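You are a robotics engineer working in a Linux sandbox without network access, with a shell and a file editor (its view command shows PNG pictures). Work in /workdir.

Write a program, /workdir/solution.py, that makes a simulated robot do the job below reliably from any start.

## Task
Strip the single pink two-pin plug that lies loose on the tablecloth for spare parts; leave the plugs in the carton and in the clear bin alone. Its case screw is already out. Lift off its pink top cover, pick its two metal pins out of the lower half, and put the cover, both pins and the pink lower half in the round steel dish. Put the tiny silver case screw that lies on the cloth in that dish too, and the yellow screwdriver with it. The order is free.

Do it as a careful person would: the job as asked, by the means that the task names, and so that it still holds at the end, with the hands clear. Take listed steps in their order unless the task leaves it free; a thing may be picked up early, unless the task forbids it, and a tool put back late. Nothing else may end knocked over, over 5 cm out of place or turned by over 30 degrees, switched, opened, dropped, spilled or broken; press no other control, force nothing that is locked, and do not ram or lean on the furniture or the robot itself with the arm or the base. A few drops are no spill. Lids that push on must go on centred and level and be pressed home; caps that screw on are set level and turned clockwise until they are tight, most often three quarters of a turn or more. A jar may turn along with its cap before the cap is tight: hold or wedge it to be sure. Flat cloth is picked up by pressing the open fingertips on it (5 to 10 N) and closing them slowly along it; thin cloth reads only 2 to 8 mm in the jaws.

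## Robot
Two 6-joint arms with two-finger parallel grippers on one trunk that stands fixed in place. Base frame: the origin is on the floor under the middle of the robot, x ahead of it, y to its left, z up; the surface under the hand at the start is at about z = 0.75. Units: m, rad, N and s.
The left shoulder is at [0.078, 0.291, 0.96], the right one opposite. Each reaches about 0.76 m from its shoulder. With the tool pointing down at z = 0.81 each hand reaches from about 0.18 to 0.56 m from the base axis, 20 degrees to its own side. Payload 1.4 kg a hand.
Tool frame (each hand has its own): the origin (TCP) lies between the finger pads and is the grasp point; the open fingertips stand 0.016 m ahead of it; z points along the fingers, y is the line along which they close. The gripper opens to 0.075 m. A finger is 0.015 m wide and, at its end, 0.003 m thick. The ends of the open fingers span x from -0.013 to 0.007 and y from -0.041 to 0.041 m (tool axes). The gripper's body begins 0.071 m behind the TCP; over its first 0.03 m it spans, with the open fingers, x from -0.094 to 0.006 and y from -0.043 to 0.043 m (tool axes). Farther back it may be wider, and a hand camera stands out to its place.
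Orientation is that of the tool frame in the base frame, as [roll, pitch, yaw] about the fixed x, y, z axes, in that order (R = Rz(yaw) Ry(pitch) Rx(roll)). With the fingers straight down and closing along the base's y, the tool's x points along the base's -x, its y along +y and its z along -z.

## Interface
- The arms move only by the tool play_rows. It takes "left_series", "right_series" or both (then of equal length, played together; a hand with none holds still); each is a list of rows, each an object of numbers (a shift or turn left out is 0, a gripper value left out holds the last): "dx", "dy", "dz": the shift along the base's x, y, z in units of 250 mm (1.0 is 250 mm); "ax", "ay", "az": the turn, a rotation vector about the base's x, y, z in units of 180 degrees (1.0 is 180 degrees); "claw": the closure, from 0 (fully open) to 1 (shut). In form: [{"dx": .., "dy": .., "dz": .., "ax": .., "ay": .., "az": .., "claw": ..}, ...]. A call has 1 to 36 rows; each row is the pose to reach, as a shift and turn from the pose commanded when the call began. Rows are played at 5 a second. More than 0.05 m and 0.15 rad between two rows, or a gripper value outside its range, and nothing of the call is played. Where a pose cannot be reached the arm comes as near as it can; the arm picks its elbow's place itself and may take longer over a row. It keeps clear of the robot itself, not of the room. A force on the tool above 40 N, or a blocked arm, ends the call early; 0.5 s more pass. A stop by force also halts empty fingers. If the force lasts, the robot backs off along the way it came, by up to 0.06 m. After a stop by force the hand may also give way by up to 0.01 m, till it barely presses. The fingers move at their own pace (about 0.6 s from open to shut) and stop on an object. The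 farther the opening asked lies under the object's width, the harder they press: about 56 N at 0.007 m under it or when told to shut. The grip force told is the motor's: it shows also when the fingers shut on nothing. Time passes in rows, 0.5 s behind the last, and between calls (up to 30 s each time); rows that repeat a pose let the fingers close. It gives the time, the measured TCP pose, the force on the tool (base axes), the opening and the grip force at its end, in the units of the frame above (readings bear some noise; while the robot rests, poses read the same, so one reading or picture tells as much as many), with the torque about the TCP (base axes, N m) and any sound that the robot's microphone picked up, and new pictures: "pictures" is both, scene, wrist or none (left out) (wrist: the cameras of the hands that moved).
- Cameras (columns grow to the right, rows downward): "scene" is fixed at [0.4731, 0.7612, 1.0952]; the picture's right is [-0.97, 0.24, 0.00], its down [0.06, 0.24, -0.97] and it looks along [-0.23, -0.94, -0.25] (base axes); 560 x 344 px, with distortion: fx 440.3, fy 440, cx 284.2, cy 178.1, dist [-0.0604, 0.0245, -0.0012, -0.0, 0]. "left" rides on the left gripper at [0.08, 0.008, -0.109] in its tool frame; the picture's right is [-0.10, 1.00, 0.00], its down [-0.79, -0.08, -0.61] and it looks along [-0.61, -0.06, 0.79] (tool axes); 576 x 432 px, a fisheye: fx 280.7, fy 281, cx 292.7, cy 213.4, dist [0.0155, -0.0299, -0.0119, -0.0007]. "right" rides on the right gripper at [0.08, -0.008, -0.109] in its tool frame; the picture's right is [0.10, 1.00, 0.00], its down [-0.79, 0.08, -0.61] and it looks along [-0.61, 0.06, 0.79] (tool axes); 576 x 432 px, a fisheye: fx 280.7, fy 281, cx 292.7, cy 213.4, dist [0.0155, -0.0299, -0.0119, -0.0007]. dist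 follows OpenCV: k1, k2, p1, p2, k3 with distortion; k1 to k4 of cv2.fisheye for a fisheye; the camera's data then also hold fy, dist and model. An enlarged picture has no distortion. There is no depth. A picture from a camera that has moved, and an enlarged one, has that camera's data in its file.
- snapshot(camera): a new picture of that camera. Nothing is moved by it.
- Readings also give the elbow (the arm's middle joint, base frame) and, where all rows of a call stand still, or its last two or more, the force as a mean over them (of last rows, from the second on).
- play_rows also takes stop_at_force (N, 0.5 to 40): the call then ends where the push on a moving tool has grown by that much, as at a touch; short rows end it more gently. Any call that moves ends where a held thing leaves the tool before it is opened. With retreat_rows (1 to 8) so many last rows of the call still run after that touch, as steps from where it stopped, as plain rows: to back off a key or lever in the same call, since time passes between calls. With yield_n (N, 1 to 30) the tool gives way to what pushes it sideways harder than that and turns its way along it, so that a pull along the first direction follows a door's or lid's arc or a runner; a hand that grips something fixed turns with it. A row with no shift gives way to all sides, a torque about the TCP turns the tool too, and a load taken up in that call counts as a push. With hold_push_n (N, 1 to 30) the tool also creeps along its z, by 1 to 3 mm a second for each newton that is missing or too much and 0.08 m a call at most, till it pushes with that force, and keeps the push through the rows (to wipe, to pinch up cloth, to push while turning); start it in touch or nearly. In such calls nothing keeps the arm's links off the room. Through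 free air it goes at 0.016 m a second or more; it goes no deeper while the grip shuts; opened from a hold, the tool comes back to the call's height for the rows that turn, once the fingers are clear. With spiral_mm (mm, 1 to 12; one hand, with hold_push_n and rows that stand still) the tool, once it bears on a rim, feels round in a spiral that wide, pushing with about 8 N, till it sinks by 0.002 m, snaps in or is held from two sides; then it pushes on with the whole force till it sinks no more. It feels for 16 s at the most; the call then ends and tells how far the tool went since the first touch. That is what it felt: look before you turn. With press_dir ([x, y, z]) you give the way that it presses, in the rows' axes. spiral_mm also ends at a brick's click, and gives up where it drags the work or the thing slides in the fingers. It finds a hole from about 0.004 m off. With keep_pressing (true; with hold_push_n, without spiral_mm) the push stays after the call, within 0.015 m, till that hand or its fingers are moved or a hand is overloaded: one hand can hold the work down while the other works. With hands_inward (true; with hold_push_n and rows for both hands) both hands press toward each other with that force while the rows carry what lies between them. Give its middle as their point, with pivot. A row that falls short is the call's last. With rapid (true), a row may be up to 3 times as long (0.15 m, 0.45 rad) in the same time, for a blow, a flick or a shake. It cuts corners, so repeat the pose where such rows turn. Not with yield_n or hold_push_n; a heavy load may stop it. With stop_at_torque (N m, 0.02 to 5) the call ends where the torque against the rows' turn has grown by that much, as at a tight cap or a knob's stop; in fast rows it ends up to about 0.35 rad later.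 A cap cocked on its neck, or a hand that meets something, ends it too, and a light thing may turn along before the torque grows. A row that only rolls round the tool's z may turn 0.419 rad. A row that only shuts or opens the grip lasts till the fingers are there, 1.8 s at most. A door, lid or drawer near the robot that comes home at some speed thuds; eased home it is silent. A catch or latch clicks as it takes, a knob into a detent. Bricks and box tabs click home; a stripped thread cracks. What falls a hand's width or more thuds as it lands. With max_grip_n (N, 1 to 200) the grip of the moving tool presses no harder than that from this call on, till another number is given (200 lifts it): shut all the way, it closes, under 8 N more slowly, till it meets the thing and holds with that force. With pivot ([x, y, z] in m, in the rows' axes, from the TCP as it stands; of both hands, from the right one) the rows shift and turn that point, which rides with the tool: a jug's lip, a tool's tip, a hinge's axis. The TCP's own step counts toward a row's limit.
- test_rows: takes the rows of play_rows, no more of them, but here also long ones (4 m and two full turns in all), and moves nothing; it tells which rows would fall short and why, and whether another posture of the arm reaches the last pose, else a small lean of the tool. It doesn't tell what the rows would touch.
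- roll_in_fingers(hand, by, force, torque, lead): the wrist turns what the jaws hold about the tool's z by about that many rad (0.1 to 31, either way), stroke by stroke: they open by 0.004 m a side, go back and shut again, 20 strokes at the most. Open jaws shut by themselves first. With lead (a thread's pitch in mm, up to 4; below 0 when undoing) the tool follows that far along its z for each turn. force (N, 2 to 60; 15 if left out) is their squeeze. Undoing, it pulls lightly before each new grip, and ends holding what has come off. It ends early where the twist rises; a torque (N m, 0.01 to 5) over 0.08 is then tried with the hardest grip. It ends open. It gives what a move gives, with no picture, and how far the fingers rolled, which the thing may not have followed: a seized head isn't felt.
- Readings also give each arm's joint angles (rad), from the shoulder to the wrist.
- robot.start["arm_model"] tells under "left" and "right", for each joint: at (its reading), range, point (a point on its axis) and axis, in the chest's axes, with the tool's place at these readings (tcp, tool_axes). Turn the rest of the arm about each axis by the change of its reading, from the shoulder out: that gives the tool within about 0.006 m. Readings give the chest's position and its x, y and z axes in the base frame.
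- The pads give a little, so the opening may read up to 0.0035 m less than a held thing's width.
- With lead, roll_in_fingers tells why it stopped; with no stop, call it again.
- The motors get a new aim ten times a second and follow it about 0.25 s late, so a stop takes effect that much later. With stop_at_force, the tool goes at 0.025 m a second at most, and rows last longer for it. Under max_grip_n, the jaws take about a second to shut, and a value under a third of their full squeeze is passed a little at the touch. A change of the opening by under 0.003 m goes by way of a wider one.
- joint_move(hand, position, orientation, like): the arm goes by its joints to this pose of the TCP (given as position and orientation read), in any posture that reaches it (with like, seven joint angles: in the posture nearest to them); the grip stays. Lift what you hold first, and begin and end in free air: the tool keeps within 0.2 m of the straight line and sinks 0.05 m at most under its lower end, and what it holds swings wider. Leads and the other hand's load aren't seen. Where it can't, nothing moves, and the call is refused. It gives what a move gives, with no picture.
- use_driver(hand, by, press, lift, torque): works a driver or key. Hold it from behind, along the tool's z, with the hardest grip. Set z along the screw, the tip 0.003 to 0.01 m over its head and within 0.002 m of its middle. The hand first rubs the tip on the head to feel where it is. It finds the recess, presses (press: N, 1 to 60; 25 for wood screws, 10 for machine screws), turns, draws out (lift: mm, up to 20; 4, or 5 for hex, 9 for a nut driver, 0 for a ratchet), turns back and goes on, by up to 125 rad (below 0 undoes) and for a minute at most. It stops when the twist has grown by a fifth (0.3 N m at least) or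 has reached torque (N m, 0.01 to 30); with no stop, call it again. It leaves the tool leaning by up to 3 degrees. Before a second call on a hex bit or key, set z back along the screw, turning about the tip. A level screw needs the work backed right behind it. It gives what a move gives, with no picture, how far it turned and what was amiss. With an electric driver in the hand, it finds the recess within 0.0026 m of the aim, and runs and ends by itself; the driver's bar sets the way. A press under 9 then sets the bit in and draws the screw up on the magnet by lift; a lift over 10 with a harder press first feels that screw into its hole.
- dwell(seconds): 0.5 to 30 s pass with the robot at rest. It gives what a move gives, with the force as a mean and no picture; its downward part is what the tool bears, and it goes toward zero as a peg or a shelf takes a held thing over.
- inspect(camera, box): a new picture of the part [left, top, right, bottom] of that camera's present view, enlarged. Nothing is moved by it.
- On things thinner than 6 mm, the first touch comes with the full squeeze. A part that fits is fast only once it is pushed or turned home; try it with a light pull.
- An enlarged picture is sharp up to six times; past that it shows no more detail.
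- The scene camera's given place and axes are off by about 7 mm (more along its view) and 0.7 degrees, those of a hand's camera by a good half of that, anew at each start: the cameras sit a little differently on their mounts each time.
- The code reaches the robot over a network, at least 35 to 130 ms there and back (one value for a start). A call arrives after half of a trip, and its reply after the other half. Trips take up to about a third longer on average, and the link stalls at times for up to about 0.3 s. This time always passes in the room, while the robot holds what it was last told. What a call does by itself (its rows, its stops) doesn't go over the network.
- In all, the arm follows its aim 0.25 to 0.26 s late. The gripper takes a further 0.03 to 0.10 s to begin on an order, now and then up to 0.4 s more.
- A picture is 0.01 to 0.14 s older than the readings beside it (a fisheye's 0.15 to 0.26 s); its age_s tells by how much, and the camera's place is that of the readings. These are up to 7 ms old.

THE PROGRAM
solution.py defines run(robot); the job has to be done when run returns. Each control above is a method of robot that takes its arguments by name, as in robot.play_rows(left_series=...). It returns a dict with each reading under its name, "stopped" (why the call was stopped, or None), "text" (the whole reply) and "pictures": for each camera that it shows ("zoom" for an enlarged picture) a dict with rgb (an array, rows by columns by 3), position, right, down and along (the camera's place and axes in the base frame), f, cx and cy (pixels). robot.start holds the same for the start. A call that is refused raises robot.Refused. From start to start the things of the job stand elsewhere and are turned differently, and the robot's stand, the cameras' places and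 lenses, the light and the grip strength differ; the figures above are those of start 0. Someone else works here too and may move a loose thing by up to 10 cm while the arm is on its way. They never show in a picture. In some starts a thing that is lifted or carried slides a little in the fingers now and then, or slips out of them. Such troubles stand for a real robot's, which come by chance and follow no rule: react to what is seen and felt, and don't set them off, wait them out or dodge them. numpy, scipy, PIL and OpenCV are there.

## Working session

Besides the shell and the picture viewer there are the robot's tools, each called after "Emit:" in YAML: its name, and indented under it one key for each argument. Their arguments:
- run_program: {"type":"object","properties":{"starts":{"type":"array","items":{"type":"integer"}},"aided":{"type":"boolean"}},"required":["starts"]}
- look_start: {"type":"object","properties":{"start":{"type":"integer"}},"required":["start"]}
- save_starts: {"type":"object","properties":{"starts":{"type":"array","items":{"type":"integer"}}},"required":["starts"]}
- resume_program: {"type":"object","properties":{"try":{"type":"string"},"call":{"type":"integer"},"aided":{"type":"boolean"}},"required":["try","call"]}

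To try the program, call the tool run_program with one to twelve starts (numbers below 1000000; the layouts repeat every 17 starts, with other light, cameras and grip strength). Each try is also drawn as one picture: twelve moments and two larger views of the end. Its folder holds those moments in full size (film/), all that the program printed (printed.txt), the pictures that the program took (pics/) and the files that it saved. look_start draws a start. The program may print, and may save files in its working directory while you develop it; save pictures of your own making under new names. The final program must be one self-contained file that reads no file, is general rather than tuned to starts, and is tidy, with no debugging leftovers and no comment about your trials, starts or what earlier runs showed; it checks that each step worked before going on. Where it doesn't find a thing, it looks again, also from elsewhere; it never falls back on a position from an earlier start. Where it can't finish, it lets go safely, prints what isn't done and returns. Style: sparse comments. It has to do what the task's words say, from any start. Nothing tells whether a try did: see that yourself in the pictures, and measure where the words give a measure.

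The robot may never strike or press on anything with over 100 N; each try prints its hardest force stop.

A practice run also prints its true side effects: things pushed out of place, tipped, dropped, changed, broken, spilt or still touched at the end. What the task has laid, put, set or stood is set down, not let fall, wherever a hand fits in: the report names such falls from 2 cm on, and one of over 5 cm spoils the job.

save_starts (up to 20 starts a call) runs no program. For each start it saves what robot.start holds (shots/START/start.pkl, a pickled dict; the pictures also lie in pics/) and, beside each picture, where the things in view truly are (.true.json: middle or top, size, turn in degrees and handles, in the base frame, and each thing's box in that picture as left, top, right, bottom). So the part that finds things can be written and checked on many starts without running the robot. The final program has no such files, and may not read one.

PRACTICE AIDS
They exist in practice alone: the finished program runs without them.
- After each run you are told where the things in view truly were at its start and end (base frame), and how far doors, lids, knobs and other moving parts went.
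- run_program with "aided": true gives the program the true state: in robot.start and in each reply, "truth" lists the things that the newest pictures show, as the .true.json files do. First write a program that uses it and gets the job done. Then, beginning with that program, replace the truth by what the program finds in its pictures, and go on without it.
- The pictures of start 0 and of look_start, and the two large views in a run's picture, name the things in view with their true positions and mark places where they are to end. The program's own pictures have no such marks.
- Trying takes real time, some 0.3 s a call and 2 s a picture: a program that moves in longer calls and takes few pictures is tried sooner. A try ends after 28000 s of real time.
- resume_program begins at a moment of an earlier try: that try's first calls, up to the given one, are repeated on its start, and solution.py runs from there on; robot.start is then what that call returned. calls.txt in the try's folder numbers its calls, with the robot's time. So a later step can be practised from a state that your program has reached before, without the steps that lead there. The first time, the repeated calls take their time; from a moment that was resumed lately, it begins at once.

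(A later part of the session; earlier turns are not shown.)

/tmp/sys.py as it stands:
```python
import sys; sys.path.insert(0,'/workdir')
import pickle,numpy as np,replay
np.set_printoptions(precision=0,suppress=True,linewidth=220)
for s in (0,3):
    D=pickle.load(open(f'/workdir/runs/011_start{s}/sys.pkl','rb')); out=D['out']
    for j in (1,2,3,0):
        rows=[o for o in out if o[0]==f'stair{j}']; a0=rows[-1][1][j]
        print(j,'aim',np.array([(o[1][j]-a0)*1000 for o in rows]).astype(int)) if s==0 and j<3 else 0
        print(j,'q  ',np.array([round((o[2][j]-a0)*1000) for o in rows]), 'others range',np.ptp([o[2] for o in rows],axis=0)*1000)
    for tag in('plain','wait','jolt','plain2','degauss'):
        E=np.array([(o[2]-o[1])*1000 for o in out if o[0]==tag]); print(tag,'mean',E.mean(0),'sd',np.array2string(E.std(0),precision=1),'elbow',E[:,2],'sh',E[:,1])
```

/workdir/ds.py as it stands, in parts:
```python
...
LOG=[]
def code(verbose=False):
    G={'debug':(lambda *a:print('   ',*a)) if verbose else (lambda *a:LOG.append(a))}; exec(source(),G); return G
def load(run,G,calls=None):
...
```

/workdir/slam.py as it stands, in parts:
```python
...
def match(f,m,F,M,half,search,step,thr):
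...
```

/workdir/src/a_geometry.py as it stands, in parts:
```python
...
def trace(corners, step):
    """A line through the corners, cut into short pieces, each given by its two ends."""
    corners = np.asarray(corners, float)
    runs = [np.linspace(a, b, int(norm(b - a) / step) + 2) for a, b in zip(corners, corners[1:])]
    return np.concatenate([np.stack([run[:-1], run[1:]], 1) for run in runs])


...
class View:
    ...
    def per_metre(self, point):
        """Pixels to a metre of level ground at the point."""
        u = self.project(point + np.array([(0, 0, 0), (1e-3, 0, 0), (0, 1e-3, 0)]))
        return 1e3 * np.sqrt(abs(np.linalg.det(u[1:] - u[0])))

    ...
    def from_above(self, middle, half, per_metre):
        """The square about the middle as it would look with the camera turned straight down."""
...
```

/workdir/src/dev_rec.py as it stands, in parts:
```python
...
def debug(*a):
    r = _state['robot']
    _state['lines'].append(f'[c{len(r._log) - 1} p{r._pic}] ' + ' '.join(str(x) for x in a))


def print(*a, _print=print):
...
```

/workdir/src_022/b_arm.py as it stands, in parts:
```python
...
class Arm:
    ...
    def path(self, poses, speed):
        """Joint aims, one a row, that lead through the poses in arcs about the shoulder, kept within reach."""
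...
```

Emit:
run_program:
  starts: [1711,2409,3413,4502]
  aided: true

```text
start 1711: the program ran to its end; ended at 1150 s after 620 calls; force stops 0; side effects: boxed plug screw was dropped, not set down; plug cover was let fall 5 cm into its place; case screw was let fall 7 cm into its place; picture: runs/024_start1711/film.png
truly, at the start (base frame, m): plug cover middle [0.424, 0.05, 0.762], turned -90.0 degrees; parts dish top [0.354, -0.19, 0.764], turned 128.0 degrees; plug pin middle [0.515, 0.124, 0.754], turned 47.0 degrees; plug pin middle [0.473, 0.019, 0.754], turned 101.0 degrees; upper-row plug middle [0.424, 0.05, 0.754], turned -90.0 degrees; yellow screwdriver middle [0.608, 0.169, 0.759], turned -4.0 degrees; steel parts dish middle [0.354, -0.19, 0.771], turned 128.0 degrees
truly, at the end (base frame, m): plug cover middle [0.373, -0.163, 0.768], turned -133.0 degrees; parts dish top [0.354, -0.19, 0.764], turned 128.0 degrees; plug pin middle [0.379, -0.204, 0.768], turned 106.0 degrees; plug pin middle [0.361, -0.217, 0.766], turned -69.0 degrees; upper-row plug middle [0.376, -0.162, 0.776], turned -131.0 degrees; case screw middle [0.299, -0.113, 0.752], turned -63.0 degrees; yellow screwdriver middle [0.608, 0.169, 0.759], turned -4.0 degrees; remote control middle [0.629, 0.52, 0.761], turned -92.0 degrees; hex nut middle [0.42, 0.046, 0.751], turned -90.0 degrees; steel parts dish middle [0.354, -0.19, 0.771], turned 128.0 degrees; terminal screw middle [0.388, -0.201, 0.772], turned to 0.0 degrees (shut 720.0, open 0.0); wide carton flap middle [0.851, 0.351, 0.841], turned to 214.0 degrees (shut 0.0, open 120.0); stripped lead end middle [0.707, 0.046, 0.753], turned -75.0 degrees; test lamp lead middle [0.662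, 0.539, 0.634]; new pink plug middle [0.881, 0.321, 0.803], turned -58.0 degrees; carton lock tab middle [0.873, 0.22, 0.803], turned to 165.0 degrees (shut 0.0, open 120.0)
truly, parts that move: terminal screw turns from 720 (shut) to 0 (open) degrees: 0 at the start, 0 to 0 on the way, 0 at the end; carton lock tab turns from 0 (shut) to 120 (open) degrees: 165 at the start, 165 to 165 on the way, 165 at the end; wide carton flap turns from 0 (shut) to 120 (open) degrees: 214 at the start, 214 to 214 on the way, 214 at the end; narrow carton flap turns from 0 (shut) to 120 (open) degrees: 103 at the start, 103 to 103 on the way, 103 at the end; terminal screw turns from 720 (shut) to 0 (open) degrees: 0 at the start, 0 to 0 on the way, 0 at the end; terminal screw turns from 720 (shut) to 0 (open) degrees: 0 at the start, 0 to 0 on the way, 0 at the end; previous channel key slides from 0 (shut) to 1 (open) mm: -0 at the start, -0 to -0 on the way, -0 at the end; next channel key slides from 0 (shut) to 1 (open) mm: -0 at the start, -0 to -0 on the way, -0 at the end
[c70] injected slip
[c96] the screw is not where it was
[c311] injected slip
[c436] the shell is not where it was
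[c620] 9].mean(0) + cells[0]) / 2, twist), near < 0.03
                ~~~~~~~~~~~~~~^^^^^^^^^^^^^^^^^^^^^^^^^^^^^^^^^^^^^^^^^^^^^^^^^^^^
  File "solution.py

start 2409: the program ran to its end; ended at 1004 s after 620 calls; force stops 0; side effects: boxed plug screw on the floor; boxed plug screw was dropped, not set down; screwdriver was dropped, not set down; yellow screwdriver was let fall 8 cm into its place; picture: runs/024_start2409/film.png
truly, at the start (base frame, m): plug cover middle [0.494, 0.05, 0.762], turned -90.0 degrees; parts dish top [0.428, -0.091, 0.764], turned 1.0 degrees; plug pin middle [0.563, 0.091, 0.754], turned -121.0 degrees; plug pin middle [0.401, 0.1, 0.754], turned 4.0 degrees; upper-row plug middle [0.494, 0.05, 0.754], turned -90.0 degrees; yellow screwdriver middle [0.568, 0.201, 0.759], turned -129.0 degrees; steel parts dish middle [0.428, -0.091, 0.771], turned 1.0 degrees
truly, at the end (base frame, m): plug cover middle [0.448, -0.115, 0.768], turned -45.0 degrees; parts dish top [0.428, -0.091, 0.764], turned 1.0 degrees; plug pin middle [0.399, -0.099, 0.768], turned -57.0 degrees; plug pin middle [0.413, -0.118, 0.768], turned -48.0 degrees; upper-row plug middle [0.409, -0.062, 0.768], turned -64.0 degrees; yellow screwdriver middle [0.553, 0.041, 0.758], turned 44.0 degrees; steel parts dish middle [0.428, -0.091, 0.771], turned 1.0 degrees; stripped lead end middle [0.757, 0.046, 0.753], turned -75.0 degrees; red wire root middle [0.761, 0.035, 0.753], turned to -0.0 degrees (shut -90.0, open 90.0); red wire middle [0.77, 0.027, 0.753], turned to -0.0 degrees (shut -90.0, open 90.0); white wire middle [0.777, 0.034, 0.753], turned to -0.0 degrees (shut -90.0, open 90.0); socket box middle [0.8, -0.142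, 0.769], turned -62.0 degrees
truly, parts that move: terminal screw turns from 720 (shut) to 0 (open) degrees: 0 at the start, 0 to 0 on the way, 0 at the end; terminal screw turns from 720 (shut) to 0 (open) degrees: 0 at the start, 0 to 0 on the way, -0 at the end; carton lock tab turns from 0 (shut) to 120 (open) degrees: 165 at the start, 165 to 165 on the way, 165 at the end; wide carton flap turns from 0 (shut) to 120 (open) degrees: 214 at the start, 214 to 214 on the way, 214 at the end; terminal screw turns from 720 (shut) to 0 (open) degrees: 0 at the start, 0 to 0 on the way, 0 at the end; previous channel key slides from 0 (shut) to 1 (open) mm: -0 at the start, -0 to -0 on the way, -0 at the end; next channel key slides from 0 (shut) to 1 (open) mm: -0 at the start, -0 to -0 on the way, -0 at the end; volume down key slides from 0 (shut) to 1 (open) mm: -0 at the start, -0 to -0 on the way, -0 at the end
[c83] injected slip
[c620] on.py", line 1318, in look_over
    self.travel(arm, p, R)
    ~~~~~~~~~~~^^^^^^^^^^^
  File "solution.py", line 1305, in travel
    self.park(self.ri

start 3413: the program ran to its end; ended at 1010 s after 620 calls; force stops 0; side effects: boxed plug cover was dropped, not set down; boxed plug pin b was dropped, not set down; plug cover was let fall 6 cm into its place; plug pin was let fall 5 cm into its place; picture: runs/024_start3413/film.png
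truly, at the start (base frame, m): plug cover middle [0.417, 0.0, 0.762], turned -90.0 degrees; parts dish top [0.425, -0.127, 0.764], turned 96.0 degrees; plug pin middle [0.327, 0.084, 0.754], turned 112.0 degrees; plug pin middle [0.314, -0.036, 0.754], turned 161.0 degrees; upper-row plug middle [0.417, 0.0, 0.754], turned -90.0 degrees; yellow screwdriver middle [0.462, 0.105, 0.759], turned 145.0 degrees; steel parts dish middle [0.425, -0.127, 0.771], turned 96.0 degrees
truly, at the end (base frame, m): plug cover middle [0.437, -0.157, 0.768], turned -58.0 degrees; parts dish top [0.425, -0.127, 0.764], turned 96.0 degrees; plug pin middle [0.453, -0.125, 0.768], turned 93.0 degrees; plug pin middle [0.44, -0.104, 0.768], turned 106.0 degrees; upper-row plug middle [0.402, -0.104, 0.768], turned -52.0 degrees; case screw middle [0.442, -0.145, 0.774], turned 95.0 degrees; yellow screwdriver middle [0.462, 0.105, 0.759], turned 145.0 degrees; hex nut middle [0.415, -0.003, 0.751], turned -89.0 degrees; steel parts dish middle [0.425, -0.127, 0.771], turned 96.0 degrees; remote control middle [0.629, 0.47, 0.761], turned -92.0 degrees; stripped lead end middle [0.707, -0.004, 0.753], turned -75.0 degrees; test lamp lead middle [0.662, 0.489, 0.634]
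truly, parts that move: terminal screw turns from 720 (shut) to 0 (open) degrees: 0 at the start, 0 to 0 on the way, 0 at the end; carton lock tab turns from 0 (shut) to 120 (open) degrees: 165 at the start, 165 to 165 on the way, 165 at the end; wide carton flap turns from 0 (shut) to 120 (open) degrees: 214 at the start, 214 to 214 on the way, 214 at the end; previous channel key slides from 0 (shut) to 1 (open) mm: -0 at the start, -0 to -0 on the way, -0 at the end; next channel key slides from 0 (shut) to 1 (open) mm: -0 at the start, -0 to -0 on the way, -0 at the end; volume down key slides from 0 (shut) to 1 (open) mm: -0 at the start, -0 to -0 on the way, -0 at the end; volume up key slides from 0 (shut) to 1 (open) mm: -0 at the start, -0 to -0 on the way, -0 at the end; remote power key slides from 0 (shut) to 1 (open) mm: -0 at the start, -0 to -0 on the way, -0 at the end
[c69] injected slip
[c620] 9].mean(0) + cells[0]) / 2, twist), near < 0.03
                ~~~~~~~~~~~~~~^^^^^^^^^^^^^^^^^^^^^^^^^^^^^^^^^^^^^^^^^^^^^^^^^^^^
  File "solution.py

start 4502: the program ran to its end; ended at 1088 s after 566 calls; force stops 0; side effects: boxed plug cover was dropped, not set down; plug cover was let fall 6 cm into its place; plug pin was let fall 4 cm into its place; picture: runs/024_start4502/film.png
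truly, at the start (base frame, m): plug cover middle [0.409, 0.0, 0.762], turned -90.0 degrees; parts dish top [0.425, -0.273, 0.764], turned 91.0 degrees; plug pin middle [0.484, 0.005, 0.754], turned 139.0 degrees; plug pin middle [0.302, -0.095, 0.754], turned -174.0 degrees; upper-row plug middle [0.409, 0.0, 0.754], turned -90.0 degrees; yellow screwdriver middle [0.359, 0.202, 0.759], turned -123.0 degrees; steel parts dish middle [0.425, -0.273, 0.771], turned 91.0 degrees; socket box middle [0.7, -0.192, 0.769], turned -62.0 degrees
truly, at the end (base frame, m): plug cover middle [0.409, -0.244, 0.768], turned -53.0 degrees; parts dish top [0.425, -0.273, 0.764], turned 91.0 degrees; plug pin middle [0.392, -0.278, 0.768], turned 61.0 degrees; plug pin middle [0.416, -0.296, 0.767], turned -77.0 degrees; upper-row plug middle [0.443, -0.302, 0.771], turned -53.0 degrees; case screw middle [0.419, -0.276, 0.766], turned 87.0 degrees; yellow screwdriver middle [0.409, -0.284, 0.785], turned -147.0 degrees; terminal screw middle [0.4, -0.283, 0.772], turned to -0.0 degrees (shut 720.0, open 0.0); terminal screw middle [0.427, -0.299, 0.767], turned to 0.1 degrees (shut 720.0, open 0.0); steel parts dish middle [0.425, -0.273, 0.771], turned 91.0 degrees; previous channel key middle [0.583, 0.457, 0.772], slid to -0.0 (shut 0.0, open 0.001); remote control middle [0.579, 0.47, 0.761], turned -92.0 degrees; volume down key middle [0.584, 0.483, 0.772], slid to -0.0 (shut 0.0, open 0.001); next channel key middle [0.596, 0.457, 0.772], slid to -0.0 (shut 0.0, open 0.001); volume up key middle [0.597, 0.483, 0.772], slid to -0.0 (shut 0.0, open 0.001); remote power key middle [0.66, 0.477, 0.772], slid to -0.0 (shut 0.0, open 0.001)
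truly, parts that move: terminal screw turns from 720 (shut) to 0 (open) degrees: 0 at the start, 0 to 0.1 on the way, 0.1 at the end; wide carton flap turns from 0 (shut) to 120 (open) degrees: 214 at the start, 214 to 214 on the way, 214 at the end; previous channel key slides from 0 (shut) to 1 (open) mm: -0 at the start, -0 to -0 on the way, -0 at the end; next channel key slides from 0 (shut) to 1 (open) mm: -0 at the start, -0 to -0 on the way, -0 at the end; volume down key slides from 0 (shut) to 1 (open) mm: -0 at the start, -0 to -0 on the way, -0 at the end; volume up key slides from 0 (shut) to 1 (open) mm: -0 at the start, -0 to -0 on the way, -0 at the end; terminal screw turns from 720 (shut) to 0 (open) degrees: 0 at the start, 0 to 0 on the way, 0 at the end; terminal screw turns from 720 (shut) to 0 (open) degrees: 0 at the start, 0 to 0 on the way, 0 at the end
[c71] injected slip
[c168] the fingers missed the pin
[c187] the pin is not where it was
[c204] the fingers missed the pin
[c300] stopped in row 2 (right hand): the held thing left the tool; the commanded pose is now the measured one
[c368] injected slip
[c525] the screwdriver is not where it was
[c566] Everything is in the dish.
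```

```bash
cd /workdir && for r in runs/024_*; do echo $r; grep "INJECT\|PRINT\|outline\|noted screw \|noted flat\|cpu" $r/debug.txt | cut -c1-170; done
```

```text
runs/024_start1711
[c66 p33] INJECT drop screw
[c67 p33] INJECT tumble screw
[c70 p33] PRINT injected slip
[c77 p35] outline []
[c81 p37] outline [('upright screw', 0.11, array([ 0.417, -0.179,  0.764])), ('screw', 0.19, array([ 0.416, -0.172,  0.764]))]
[c85 p39] outline []
[c91 p43] noted screw [ 0.305 -0.113  0.75 ] 33 0.42
[c96 p45] noted screw [ 0.304 -0.113  0.75 ] 34 0.4
[c96 p45] PRINT the screw is not where it was
[c100 p47] PRINT the screw is not where it was
[c107 p51] noted screw [ 0.304 -0.113  0.75 ] 33 0.42
[c112 p53] PRINT the screw is not where it was
[c283 p165] outline []
[c287 p167] outline [('upright screw', 0.1, array([ 0.417, -0.181,  0.764])), ('screw', 0.19, array([ 0.416, -0.173,  0.764]))]
[c291 p169] outline []
[c308 p172] INJECT neardrop pin
[c311 p172] PRINT injected slip
[c318 p174] outline []
[c322 p176] outline [('pin', 0.17, array([ 0.419, -0.185,  0.764])), ('flat pin', 0.16, array([ 0.418, -0.183,  0.764]))]
[c326 p178] outline []
[c416 p197] INJECT dishdrop shell
[c419 p197] PRINT injected slip
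[c436 p200] PRINT the shell is not where it was
[c620 p249] PRINT 9].mean(0) + cells[0]) / 2, twist), near < 0.03
[c620 p249] cpu 380
runs/024_start2409
[c79 p44] INJECT drop screw
[c80 p44] INJECT tumble screw
[c83 p44] PRINT injected slip
[c247 p143] outline []
[c251 p145] outline []
[c255 p147] outline []
[c273 p150] INJECT dishdrop pin
[c276 p150] PRINT injected slip
[c283 p152] outline [('pin', 0.45, array([ 0.403, -0.111,  0.764])), ('flat pin', 0.31, array([ 0.403, -0.111,  0.764]))]
[c287 p154] outline [('pin', 0.56, array([ 0.403, -0.111,  0.764])), ('flat pin', 0.29, array([ 0.401, -0.11 ,  0.764]))]
[c373 p168] INJECT neardrop shell
[c376 p168] PRINT injected slip
[c383 p170] outline []
[c387 p172] outline []
[c391 p174] outline []
[c588 p271] outline [('upright screw', 0.11, array([ 0.432, -0.137,  0.764])), ('screw', 0.24, array([ 0.424, -0.13 ,  0.764]))]
[c592 p273] outline [('upright screw', 0.17, array([ 0.437, -0.139,  0.764])), ('screw', 0.31, array([ 0.426, -0.132,  0.764]))]
[c596 p275] outline [('upright screw', 0.16, array([ 0.427, -0.133,  0.764])), ('screw', 0.27, array([ 0.43 , -0.136,  0.764]))]
[c615 p279] INJECT neardrop screwdriver
[c618 p279] PRINT injected slip
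[c620 p279] PRINT on.py", line 1318, in look_over
[c620 p279] cpu 352
runs/024_start3413
[c65 p33] INJECT drop screw
[c66 p33] INJECT tumble screw
[c69 p33] PRINT injected slip
[c332 p172] outline [('upright screw', 0.05, array([ 0.474, -0.14 ,  0.764])), ('screw', 0.21, array([ 0.483, -0.132,  0.764]))]
[c336 p174] outline [('upright screw', 0.09, array([ 0.477, -0.115,  0.764])), ('screw', 0.23, array([ 0.481, -0.119,  0.764]))]
[c340 p176] outline [('upright screw', 0.05, array([ 0.45 , -0.18 ,  0.764])), ('screw', 0.18, array([ 0.457, -0.187,  0.764]))]
[c357 p179] INJECT neardrop pin
[c360 p179] PRINT injected slip
[c366 p181] outline [('pin', 0.51, array([ 0.419, -0.092,  0.764])), ('flat pin', 0.39, array([ 0.42 , -0.093,  0.764]))]
[c370 p183] outline [('pin', 0.58, array([ 0.42 , -0.093,  0.764])), ('flat pin', 0.25, array([ 0.42 , -0.092,  0.764]))]
[c453 p197] INJECT dishdrop shell
[c456 p197] PRINT injected slip
[c462 p199] outline [('shell', 0.5, array([ 0.432, -0.169,  0.764]))]
[c466 p201] outline [('shell', 0.52, array([ 0.432, -0.169,  0.764]))]
[c620 p278] PRINT 9].mean(0) + cells[0]) / 2, twist), near < 0.03
[c620 p278] cpu 347
runs/024_start4502
[c67 p33] INJECT drop screw
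[c68 p33] INJECT tumble screw
[c71 p33] PRINT injected slip
[c79 p36] noted screw [ 0.339 -0.136  0.75 ] 34 0.52
[c83 p38] noted screw [ 0.338 -0.136  0.75 ] 34 0.49
[c129 p45] INJECT dishdrop pin
[c132 p45] PRINT injected slip
[c138 p47] outline [('pin', 0.44, array([ 0.408, -0.29 ,  0.764])), ('flat pin', 0.44, array([ 0.406, -0.293,  0.764]))]
[c142 p49] outline [('pin', 0.41, array([ 0.404, -0.296,  0.764])), ('flat pin', 0.5, array([ 0.381, -0.284,  0.764]))]
[c142 p49] noted flat pin [ 0.381 -0.284  0.764] 341 0.5
[c146 p51] outline [('pin', 0.37, array([ 0.404, -0.296,  0.764])), ('flat pin', 0.37, array([ 0.385, -0.285,  0.764]))]
[c150 p53] outline [('pin', 0.42, array([ 0.405, -0.296,  0.764])), ('flat pin', 0.4, array([ 0.385, -0.285,  0.764]))]
[c154 p55] outline [('pin', 0.33, array([ 0.408, -0.29 ,  0.764])), ('flat pin', 0.35, array([ 0.386, -0.285,  0.764]))]
[c154 p55] noted flat pin [ 0.386 -0.285  0.764] 339 0.35
[c158 p57] outline [('pin', 0.41, array([ 0.405, -0.296,  0.764])), ('flat pin', 0.37, array([ 0.385, -0.285,  0.764]))]
[c168 p58] PRINT the fingers missed the pin
[c174 p60] outline [('pin', 0.41, array([ 0.408, -0.288,  0.764])), ('flat pin', 0.42, array([ 0.41 , -0.285,  0.764]))]
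[c178 p62] outline [('pin', 0.31, array([ 0.407, -0.29 ,  0.764])), ('flat pin', 0.31, array([ 0.408, -0.284,  0.764]))]
[c178 p62] noted flat pin [ 0.408 -0.284  0.764] 168 0.31
[c187 p65] PRINT the pin is not where it was
[c191 p67] outline [('pin', 0.37, array([ 0.409, -0.289,  0.764])), ('flat pin', 0.45, array([ 0.383, -0.277,  0.764]))]
[c191 p67] noted flat pin [ 0.383 -0.277  0.764] 343 0.45
[c195 p69] outline [('pin', 0.38, array([ 0.408, -0.288,  0.764])), ('flat pin', 0.44, array([ 0.383, -0.277,  0.764]))]
[c195 p69] noted flat pin [ 0.383 -0.277  0.764] 344 0.44
[c204 p70] PRINT the fingers missed the pin
[c210 p72] outline [('pin', 0.4, array([ 0.408, -0.288,  0.764])), ('flat pin', 0.43, array([ 0.408, -0.285,  0.764]))]
[c214 p74] outline [('pin', 0.42, array([ 0.407, -0.288,  0.764])), ('flat pin', 0.41, array([ 0.387, -0.278,  0.764]))]
[c224 p75] PRINT the fingers missed the pin
[c230 p77] outline [('pin', 0.4, array([ 0.411, -0.29 ,  0.764])), ('flat pin', 0.42, array([ 0.411, -0.286,  0.764]))]
[c234 p79] outline [('pin', 0.31, array([ 0.409, -0.291,  0.764])), ('flat pin', 0.31, array([ 0.41 , -0.285,  0.764]))]
[c238 p81] outline [('pin', 0.41, array([ 0.409, -0.289,  0.764])), ('flat pin', 0.42, array([ 0.383, -0.28 ,  0.764]))]
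[c238 p81] noted flat pin [ 0.383 -0.28   0.764] 348 0.42
[c242 p83] outline [('pin', 0.4, array([ 0.409, -0.289,  0.764])), ('flat pin', 0.43, array([ 0.384, -0.28 ,  0.764]))]
[c242 p83] noted flat pin [ 0.384 -0.28   0.764] 348 0.43
[c252 p84] PRINT the fingers missed the pin
[c258 p86] outline [('pin', 0.42, array([ 0.409, -0.289,  0.764])), ('flat pin', 0.42, array([ 0.411, -0.286,  0.764]))]
[c262 p88] outline [('pin', 0.38, array([ 0.408, -0.289,  0.764])), ('flat pin', 0.46, array([ 0.383, -0.28 ,  0.764]))]
[c262 p88] noted flat pin [ 0.383 -0.28   0.764] 349 0.46
[c266 p90] outline [('pin', 0.38, array([ 0.409, -0.289,  0.764])), ('flat pin', 0.42, array([ 0.383, -0.28 ,  0.764]))]
[c266 p90] noted flat pin [ 0.383 -0.28   0.764] 348 0.42
[c276 p91] PRINT the fingers missed the pin
[c282 p93] outline [('pin', 0.43, array([ 0.409, -0.289,  0.764])), ('flat pin', 0.42, array([ 0.41 , -0.285,  0.764]))]
[c286 p95] outline [('pin', 0.33, array([ 0.406, -0.289,  0.764])), ('flat pin', 0.39, array([ 0.383, -0.28 ,  0.764]))]
[c286 p95] noted flat pin [ 0.383 -0.28   0.764] 349 0.39
[c290 p97] outline [('pin', 0.36, array([ 0.409, -0.289,  0.764])), ('flat pin', 0.43, array([ 0.383, -0.28 ,  0.764]))]
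[c290 p97] noted flat pin [ 0.383 -0.28   0.764] 348 0.43
[c300 p98] PRINT stopped in row 2 (right hand): the held thing left the tool; the commanded pose is now the measured one
[c307 p100] outline [('pin', 0.38, array([ 0.411, -0.288,  0.764])), ('flat pin', 0.41, array([ 0.41 , -0.285,  0.764]))]
[c311 p102] outline [('pin', 0.38, array([ 0.409, -0.288,  0.764])), ('flat pin', 0.45, array([ 0.383, -0.282,  0.764]))]
[c311 p102] noted flat pin [ 0.383 -0.282  0.764] 355 0.45
[c315 p104] outline [('pin', 0.38, array([ 0.409, -0.288,  0.764])), ('flat pin', 0.43, array([ 0.383, -0.282,  0.764]))]
[c315 p104] noted flat pin [ 0.383 -0.282  0.764] 354 0.43
[c365 p112] INJECT dishdrop shell
[c368 p112] PRINT injected slip
[c374 p114] outline [('shell', 0.56, array([ 0.403, -0.249,  0.764]))]
[c378 p116] outline [('shell', 0.46, array([ 0.403, -0.249,  0.764]))]
[c519 p174] INJECT move screwdriver
[c525 p177] PRINT the screwdriver is not where it was
[c566 p187] PRINT Everything is in the dish.
[c566 p187] cpu 471
```

```bash
cd /workdir
grep -v "settl" runs/024_start1711/debug.txt | awk -F'[c ]' '$2>=412 && $2<440' | cut -c1-160; grep "small? \[(" runs/024_start1711/debug.txt runs/024_start4502/debug.txt | awk -F'[][c ]+' '$2>68 && $2<125' | cut -c1-170; python3 pv.py 024_start1711 5 300 90-91 95-96 99-100 107 112 425-436 >/dev/null; cp /tmp/pv.png /tmp/a.png; python3 pv.py 024_start4502 5 300 78-79 82-83 138 142 158; python3 -c "
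import cv2,numpy as np
cv2.imwrite('/tmp/pv.png',np.vstack([cv2.imread('/tmp/a.png'),cv2.imread('/tmp/pv.png')]))"
```

```text
[c412 p196] closed 27.2 off [ 0.839 -0.807  0.411] [-0.57 -0.44 -0.08]
[c414 p196] lifted 27.2
[c416 p197] look right True [-0.578  0.244 -0.618]
[c416 p197] stands out 503 2.0875
[c416 p197] INJECT dishdrop shell
[c416 p197] release plan (0.3, array([0.024, 0.02 , 0.77 ]), array([-43.,  12.,   0.]), 'fall', 0.1)
[c419 p197] PRINT injected slip
[c420 p197] regained [ 0.2   -0.2    0.101]
[c420 p197] release plan (0.5, array([0.017, 0.187, 0.756]), array([48., 12.,  0.]), 'fall', 0.0)
[c423 p198] look right True [ 0.866 -0.264  1.066]
[c423 p198] dish 0.12 [ 0.34  -0.067]
[c429 p198] letting go 0.8 [-1.1 -0.8 -0.5]
[c432 p198] grip plan shell [1.5, 0.0] right [ 0.376 -0.005  0.752] [48. -0.  0.] 0.044
[c435 p199] look right True [-0.034  0.132 -0.101]
[c435 p199] dish 0.19 [ 0.359 -0.191]
[c436 p200] shell? 0.03 0.04 [ 0.378 -0.006  0.75 ] [ 0.376 -0.004  0.75 ]
[c436 p200] PRINT the shell is not where it was
[c436 p200] grip plan shell [1.1, 0.3] right [0.435 0.05  0.753] [ 0. 11. -0.] 0.044
[c439 p201] look right True [-0.629  0.332 -0.206]
[c439 p201] dish 0.17 [ 0.36 -0.19]
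runs/024_start1711/debug.txt:[c91 p43] small? [([('upright screw', 0.24), ('screw', 0.42)], array([ 0.304, -0.113,  0.75 ]))]
runs/024_start1711/debug.txt:[c96 p45] small? [([('upright screw', 0.28), ('screw', 0.4)], array([ 0.302, -0.114,  0.75 ]))]
runs/024_start1711/debug.txt:[c100 p47] small? [([('upright screw', 0.27), ('screw', 0.25)], array([ 0.315, -0.104,  0.75 ]))]
runs/024_start1711/debug.txt:[c107 p51] small? [([('upright screw', 0.19), ('screw', 0.42)], array([ 0.305, -0.113,  0.75 ]))]
runs/024_start1711/debug.txt:[c112 p53] small? [([('upright screw', 0.27), ('screw', 0.22)], array([ 0.316, -0.104,  0.75 ]))]
runs/024_start1711/debug.txt:[c119 p57] small? [([('upright screw', 0.2), ('screw', 0.42)], array([ 0.305, -0.113,  0.75 ]))]
runs/024_start1711/debug.txt:[c120 p58] small? [([('pin', 0.21), ('flat pin', 0.15)], array([ 0.209, -0.168,  0.75 ]))]
runs/024_start4502/debug.txt:[c79 p36] small? [([('upright screw', 0.28), ('screw', 0.52)], array([ 0.338, -0.136,  0.75 ]))]
runs/024_start4502/debug.txt:[c83 p38] small? [([('upright screw', 0.23), ('screw', 0.49)], array([ 0.338, -0.136,  0.75 ]))]
runs/024_start4502/debug.txt:[c115 p44] small? [([('pin', 0.53), ('flat pin', 0.19)], array([ 0.297, -0.085,  0.75 ]))]
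[78, 79, 82, 83, 138, 142, 158]
```

View /tmp/pv.png

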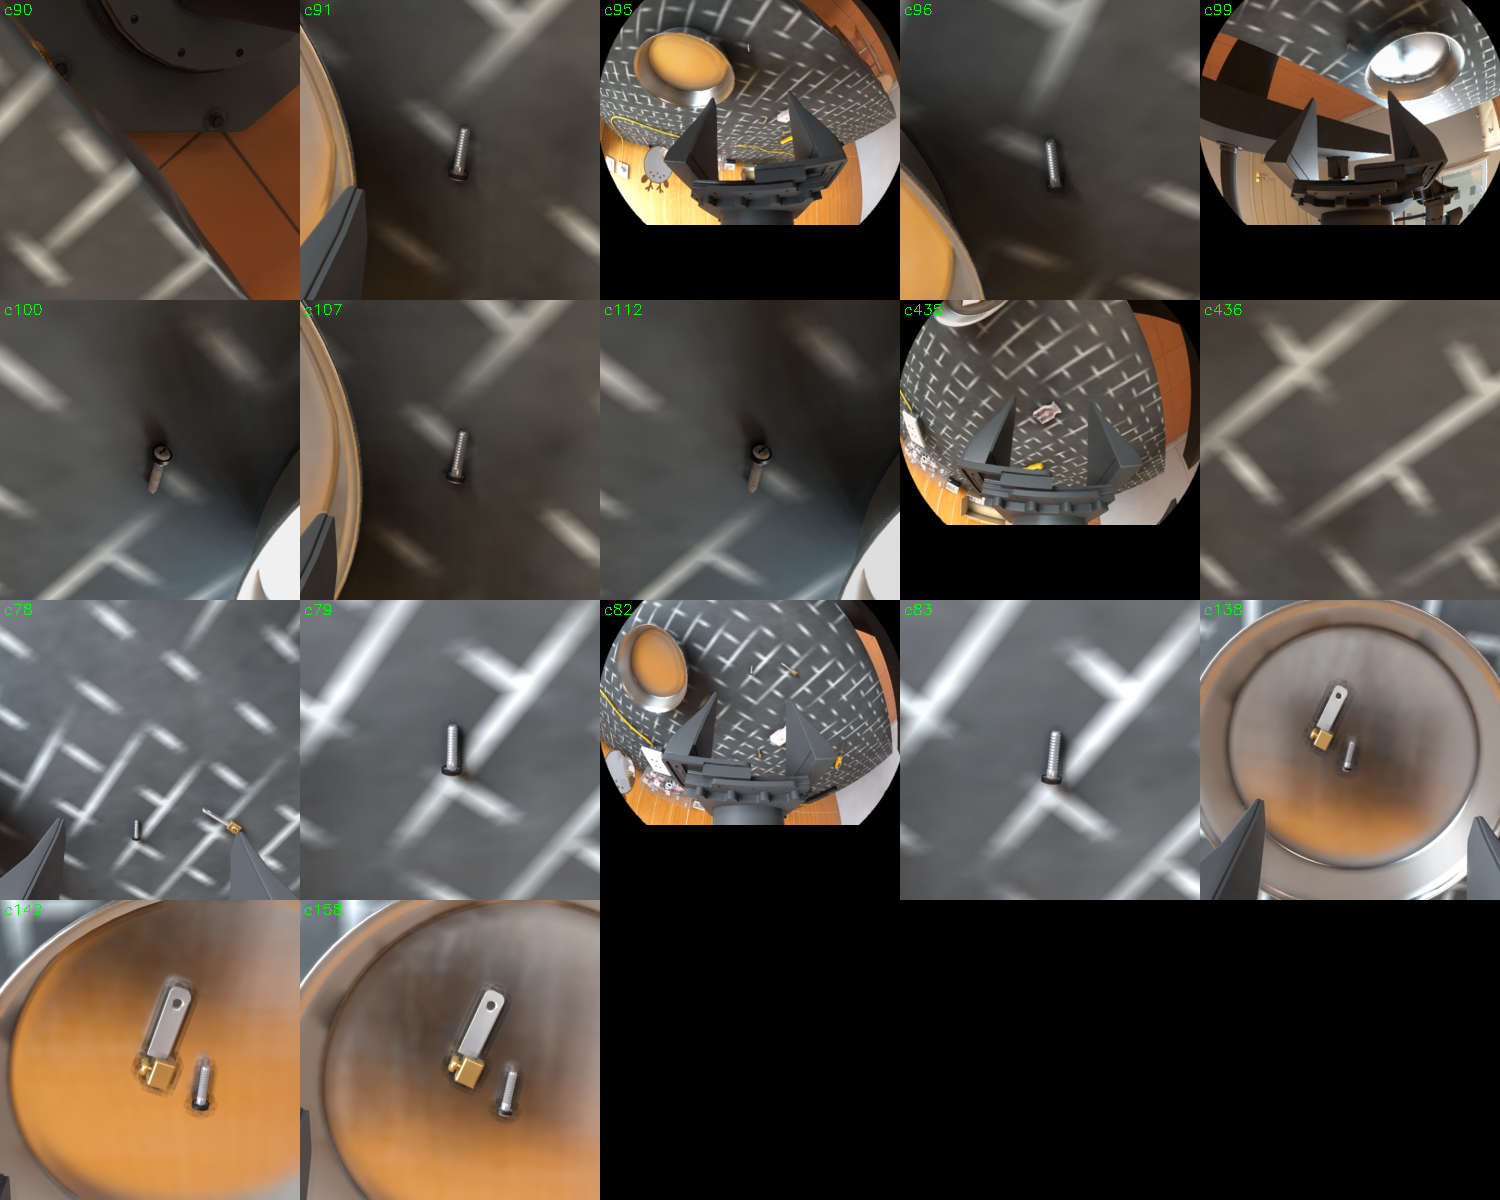

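```bash
cd /workdir && grep "closed\|lifted\|letting" runs/024_start4502/debug.txt | sed -n 3,12p | cut -c1-60; cat > /tmp/w.py <<'E'
import sys; sys.path.insert(0,'/workdir')
from ds import *
import re
W=[]
for run in glob.glob('runs/02[234]_*'):
    if not os.path.exists(run+'/log.pkl'): continue
    log=pickle.load(open(run+'/log.pkl','rb'))['log']
    for l in open(run+'/debug.txt'):
        if 'injected slip' in l or 'missed' in l or 'left the tool' in l and 'PRINT' in l:
            c=int(re.match(r'\[c(\d+)',l).group(1)); a=[k for k in log[c][1] if 'series' in k][0][:-7]
            W.append(log[c][2][a+'_gripper_width']*1000)
            if 'left the tool' in l: print('stop', [round(log[k][2][a+'_gripper_width']*1000,1) for k in range(c-2,c+2)])
print(np.sort(W))
log=pickle.load(open('runs/024_start1711/log.pkl','rb'))['log']
print([round(log[k][2]['right_gripper_width']*1000,1) for k in range(417,431) if 'right_gripper_width' in log[k][2]])
E
python3 /tmp/w.py; cat > e13.py <<'E'
"""lying screw model: real vs look-alikes"""
from ds import *
import re
G=code(); trace,outline=G['trace'],G['outline']
def views(run,calls):
    d,V=load(run,G,calls=calls); out=[]
    L={int(re.match(r'\[c(\d+)',l).group(1)):l for l in open(f'runs/{run}/debug.txt') if 'small? [(' in l}
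    for v in V:
        m=re.findall(r"\('screw', ([\d.]+)\)\], array\(\[(.*?)\]",L[v.call]); p=np.array(eval(max(m)[1]))
        out.append(v.from_above(p+0.005*G['UP'],0.025,np.clip(v.per_metre(p),2500,6000)))
    return out
real=views('024_start1711',[91,96,100,107,112])+views('024_start4502',[79,83])
fake=views('023_start2408',[939,964,970,1104,1242,1303,1353,1424,609,619])
a=np.linspace(0,np.pi,9)
def ring(x,r): return trace(np.c_[0*a+x,r*np.cos(a),2.6+r*np.sin(a)]*1e-3,1)
def shank(w,x0=-7.3): return np.concatenate([trace(np.array([(x0,s*w,1.3),(5.3,s*w,2.4)])*1e-3,0.0007) for s in(1,-1)])
def tip(x0=-7.5): return trace(np.array([(x0,-1,1.8),(x0,1,1.8)])*1e-3,0.0007)
M={'old':G['OUTLINES']['screw']}
for w in(1.2,1.4,1.6):
    M[f'w{w}']=np.r_[shank(w),tip(),ring(5.6,2.6),ring(7.1,2.5)]
    M[f's{w}']=np.r_[shank(w),tip(),ring(7.1,2.5)]
for k,m in M.items():
    G['OUTLINES']['screw']=m; row=[]
    for S in(real,fake):
        for v in S:
            LOG.clear(); G['find_small'](v); row.append(max([s for f,_ in LOG[-1][1] for n,s in f if n=='screw'],default=0))
        row.append('|')
    print(k,*row)
ims=[cv2.resize(v.rgb,(200,200))[:,:,::-1] for v in real+fake]; ims+=[ims[0]*0]*(18-len(ims))
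cv2.imwrite('/tmp/pv.png',np.vstack([np.hstack(ims[i:i+6]) for i in(0,6,12)]))
E
python3 e13.py
```

```text
[c93 p39] closed 4.2 off [-1.354 -0.003  0.741] [ 0.5   0.54
[c95 p39] lifted 4.2
[c104 p40] letting go 4.2 [-1.3  0.1 -0.1]
[c127 p45] closed 5.4 off [ 0.604 -0.599  0.851] [-0.12 -0.1
[c129 p45] lifted 5.4
[c168 p58] closed 0.0 off [0.289 0.535 0.723] [-0.87  0.35  
[c204 p70] closed 0.0 off [-0.701  0.056  0.872] [-1.32 -0.2
[c224 p75] closed 0.2 off [0.056 2.307 1.131] [-0.2   0.49  
[c252 p84] closed 0.1 off [0.107 0.182 1.002] [-1.69 -0.42  
[c276 p91] closed 0.0 off [-0.704 -0.175  0.313] [-0.09 -0.3
stop [24.7, 24.7, 0.0, 11.9]
[0.  0.  0.  0.  0.  0.  0.  0.  0.  0.  0.  0.  0.  0.  0.  0.  0.  0.  0.  0.  0.  0.  0.  0.  0.  0.  0.  0.  0.1 0.1 0.1 0.1 0.1 0.1 0.2 0.2 0.2 0.2 0.2 0.3 0.3 0.5 0.6 0.6 0.6 0.7 0.8]
[27.2, 39.1, 0.8, 0.8, 0.8, 0.8, 0.8, 0.8, 0.8, 0.8, 0.8, 0.8, 9.5]
old 0.43 0.41 0.26 0.43 0.22 0.52 0.5 | 0.11 0.11 0.41 0.43 0.43 0 0.4 0.43 0.43 0.22 |
w1.2 0.46 0.48 0.39 0.45 0.38 0.55 0.5 | 0.12 0.15 0.48 0.42 0.42 0 0.42 0.48 0.41 0.24 |
s1.2 0.46 0.49 0.39 0.44 0.37 0.57 0.52 | 0.13 0.18 0.56 0.48 0.48 0 0.49 0.59 0.47 0.27 |
w1.4 0.49 0.51 0.49 0.49 0.46 0.58 0.53 | 0.11 0.1 0.41 0.49 0.49 0 0.4 0.4 0.48 0.27 |
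s1.4 0.49 0.52 0.51 0.48 0.46 0.61 0.57 | 0.12 0.18 0.46 0.56 0.56 0 0.47 0.45 0.55 0.31 |
w1.6 0.41 0.36 0.41 0.44 0.39 0.4 0.4 | 0.1 0.09 0.34 0.47 0.46 0 0.35 0.28 0.46 0.23 |
s1.6 0.41 0.36 0.43 0.45 0.38 0.41 0.41 | 0.11 0.17 0.37 0.53 0.52 0 0.42 0.33 0.52 0.26 |
```

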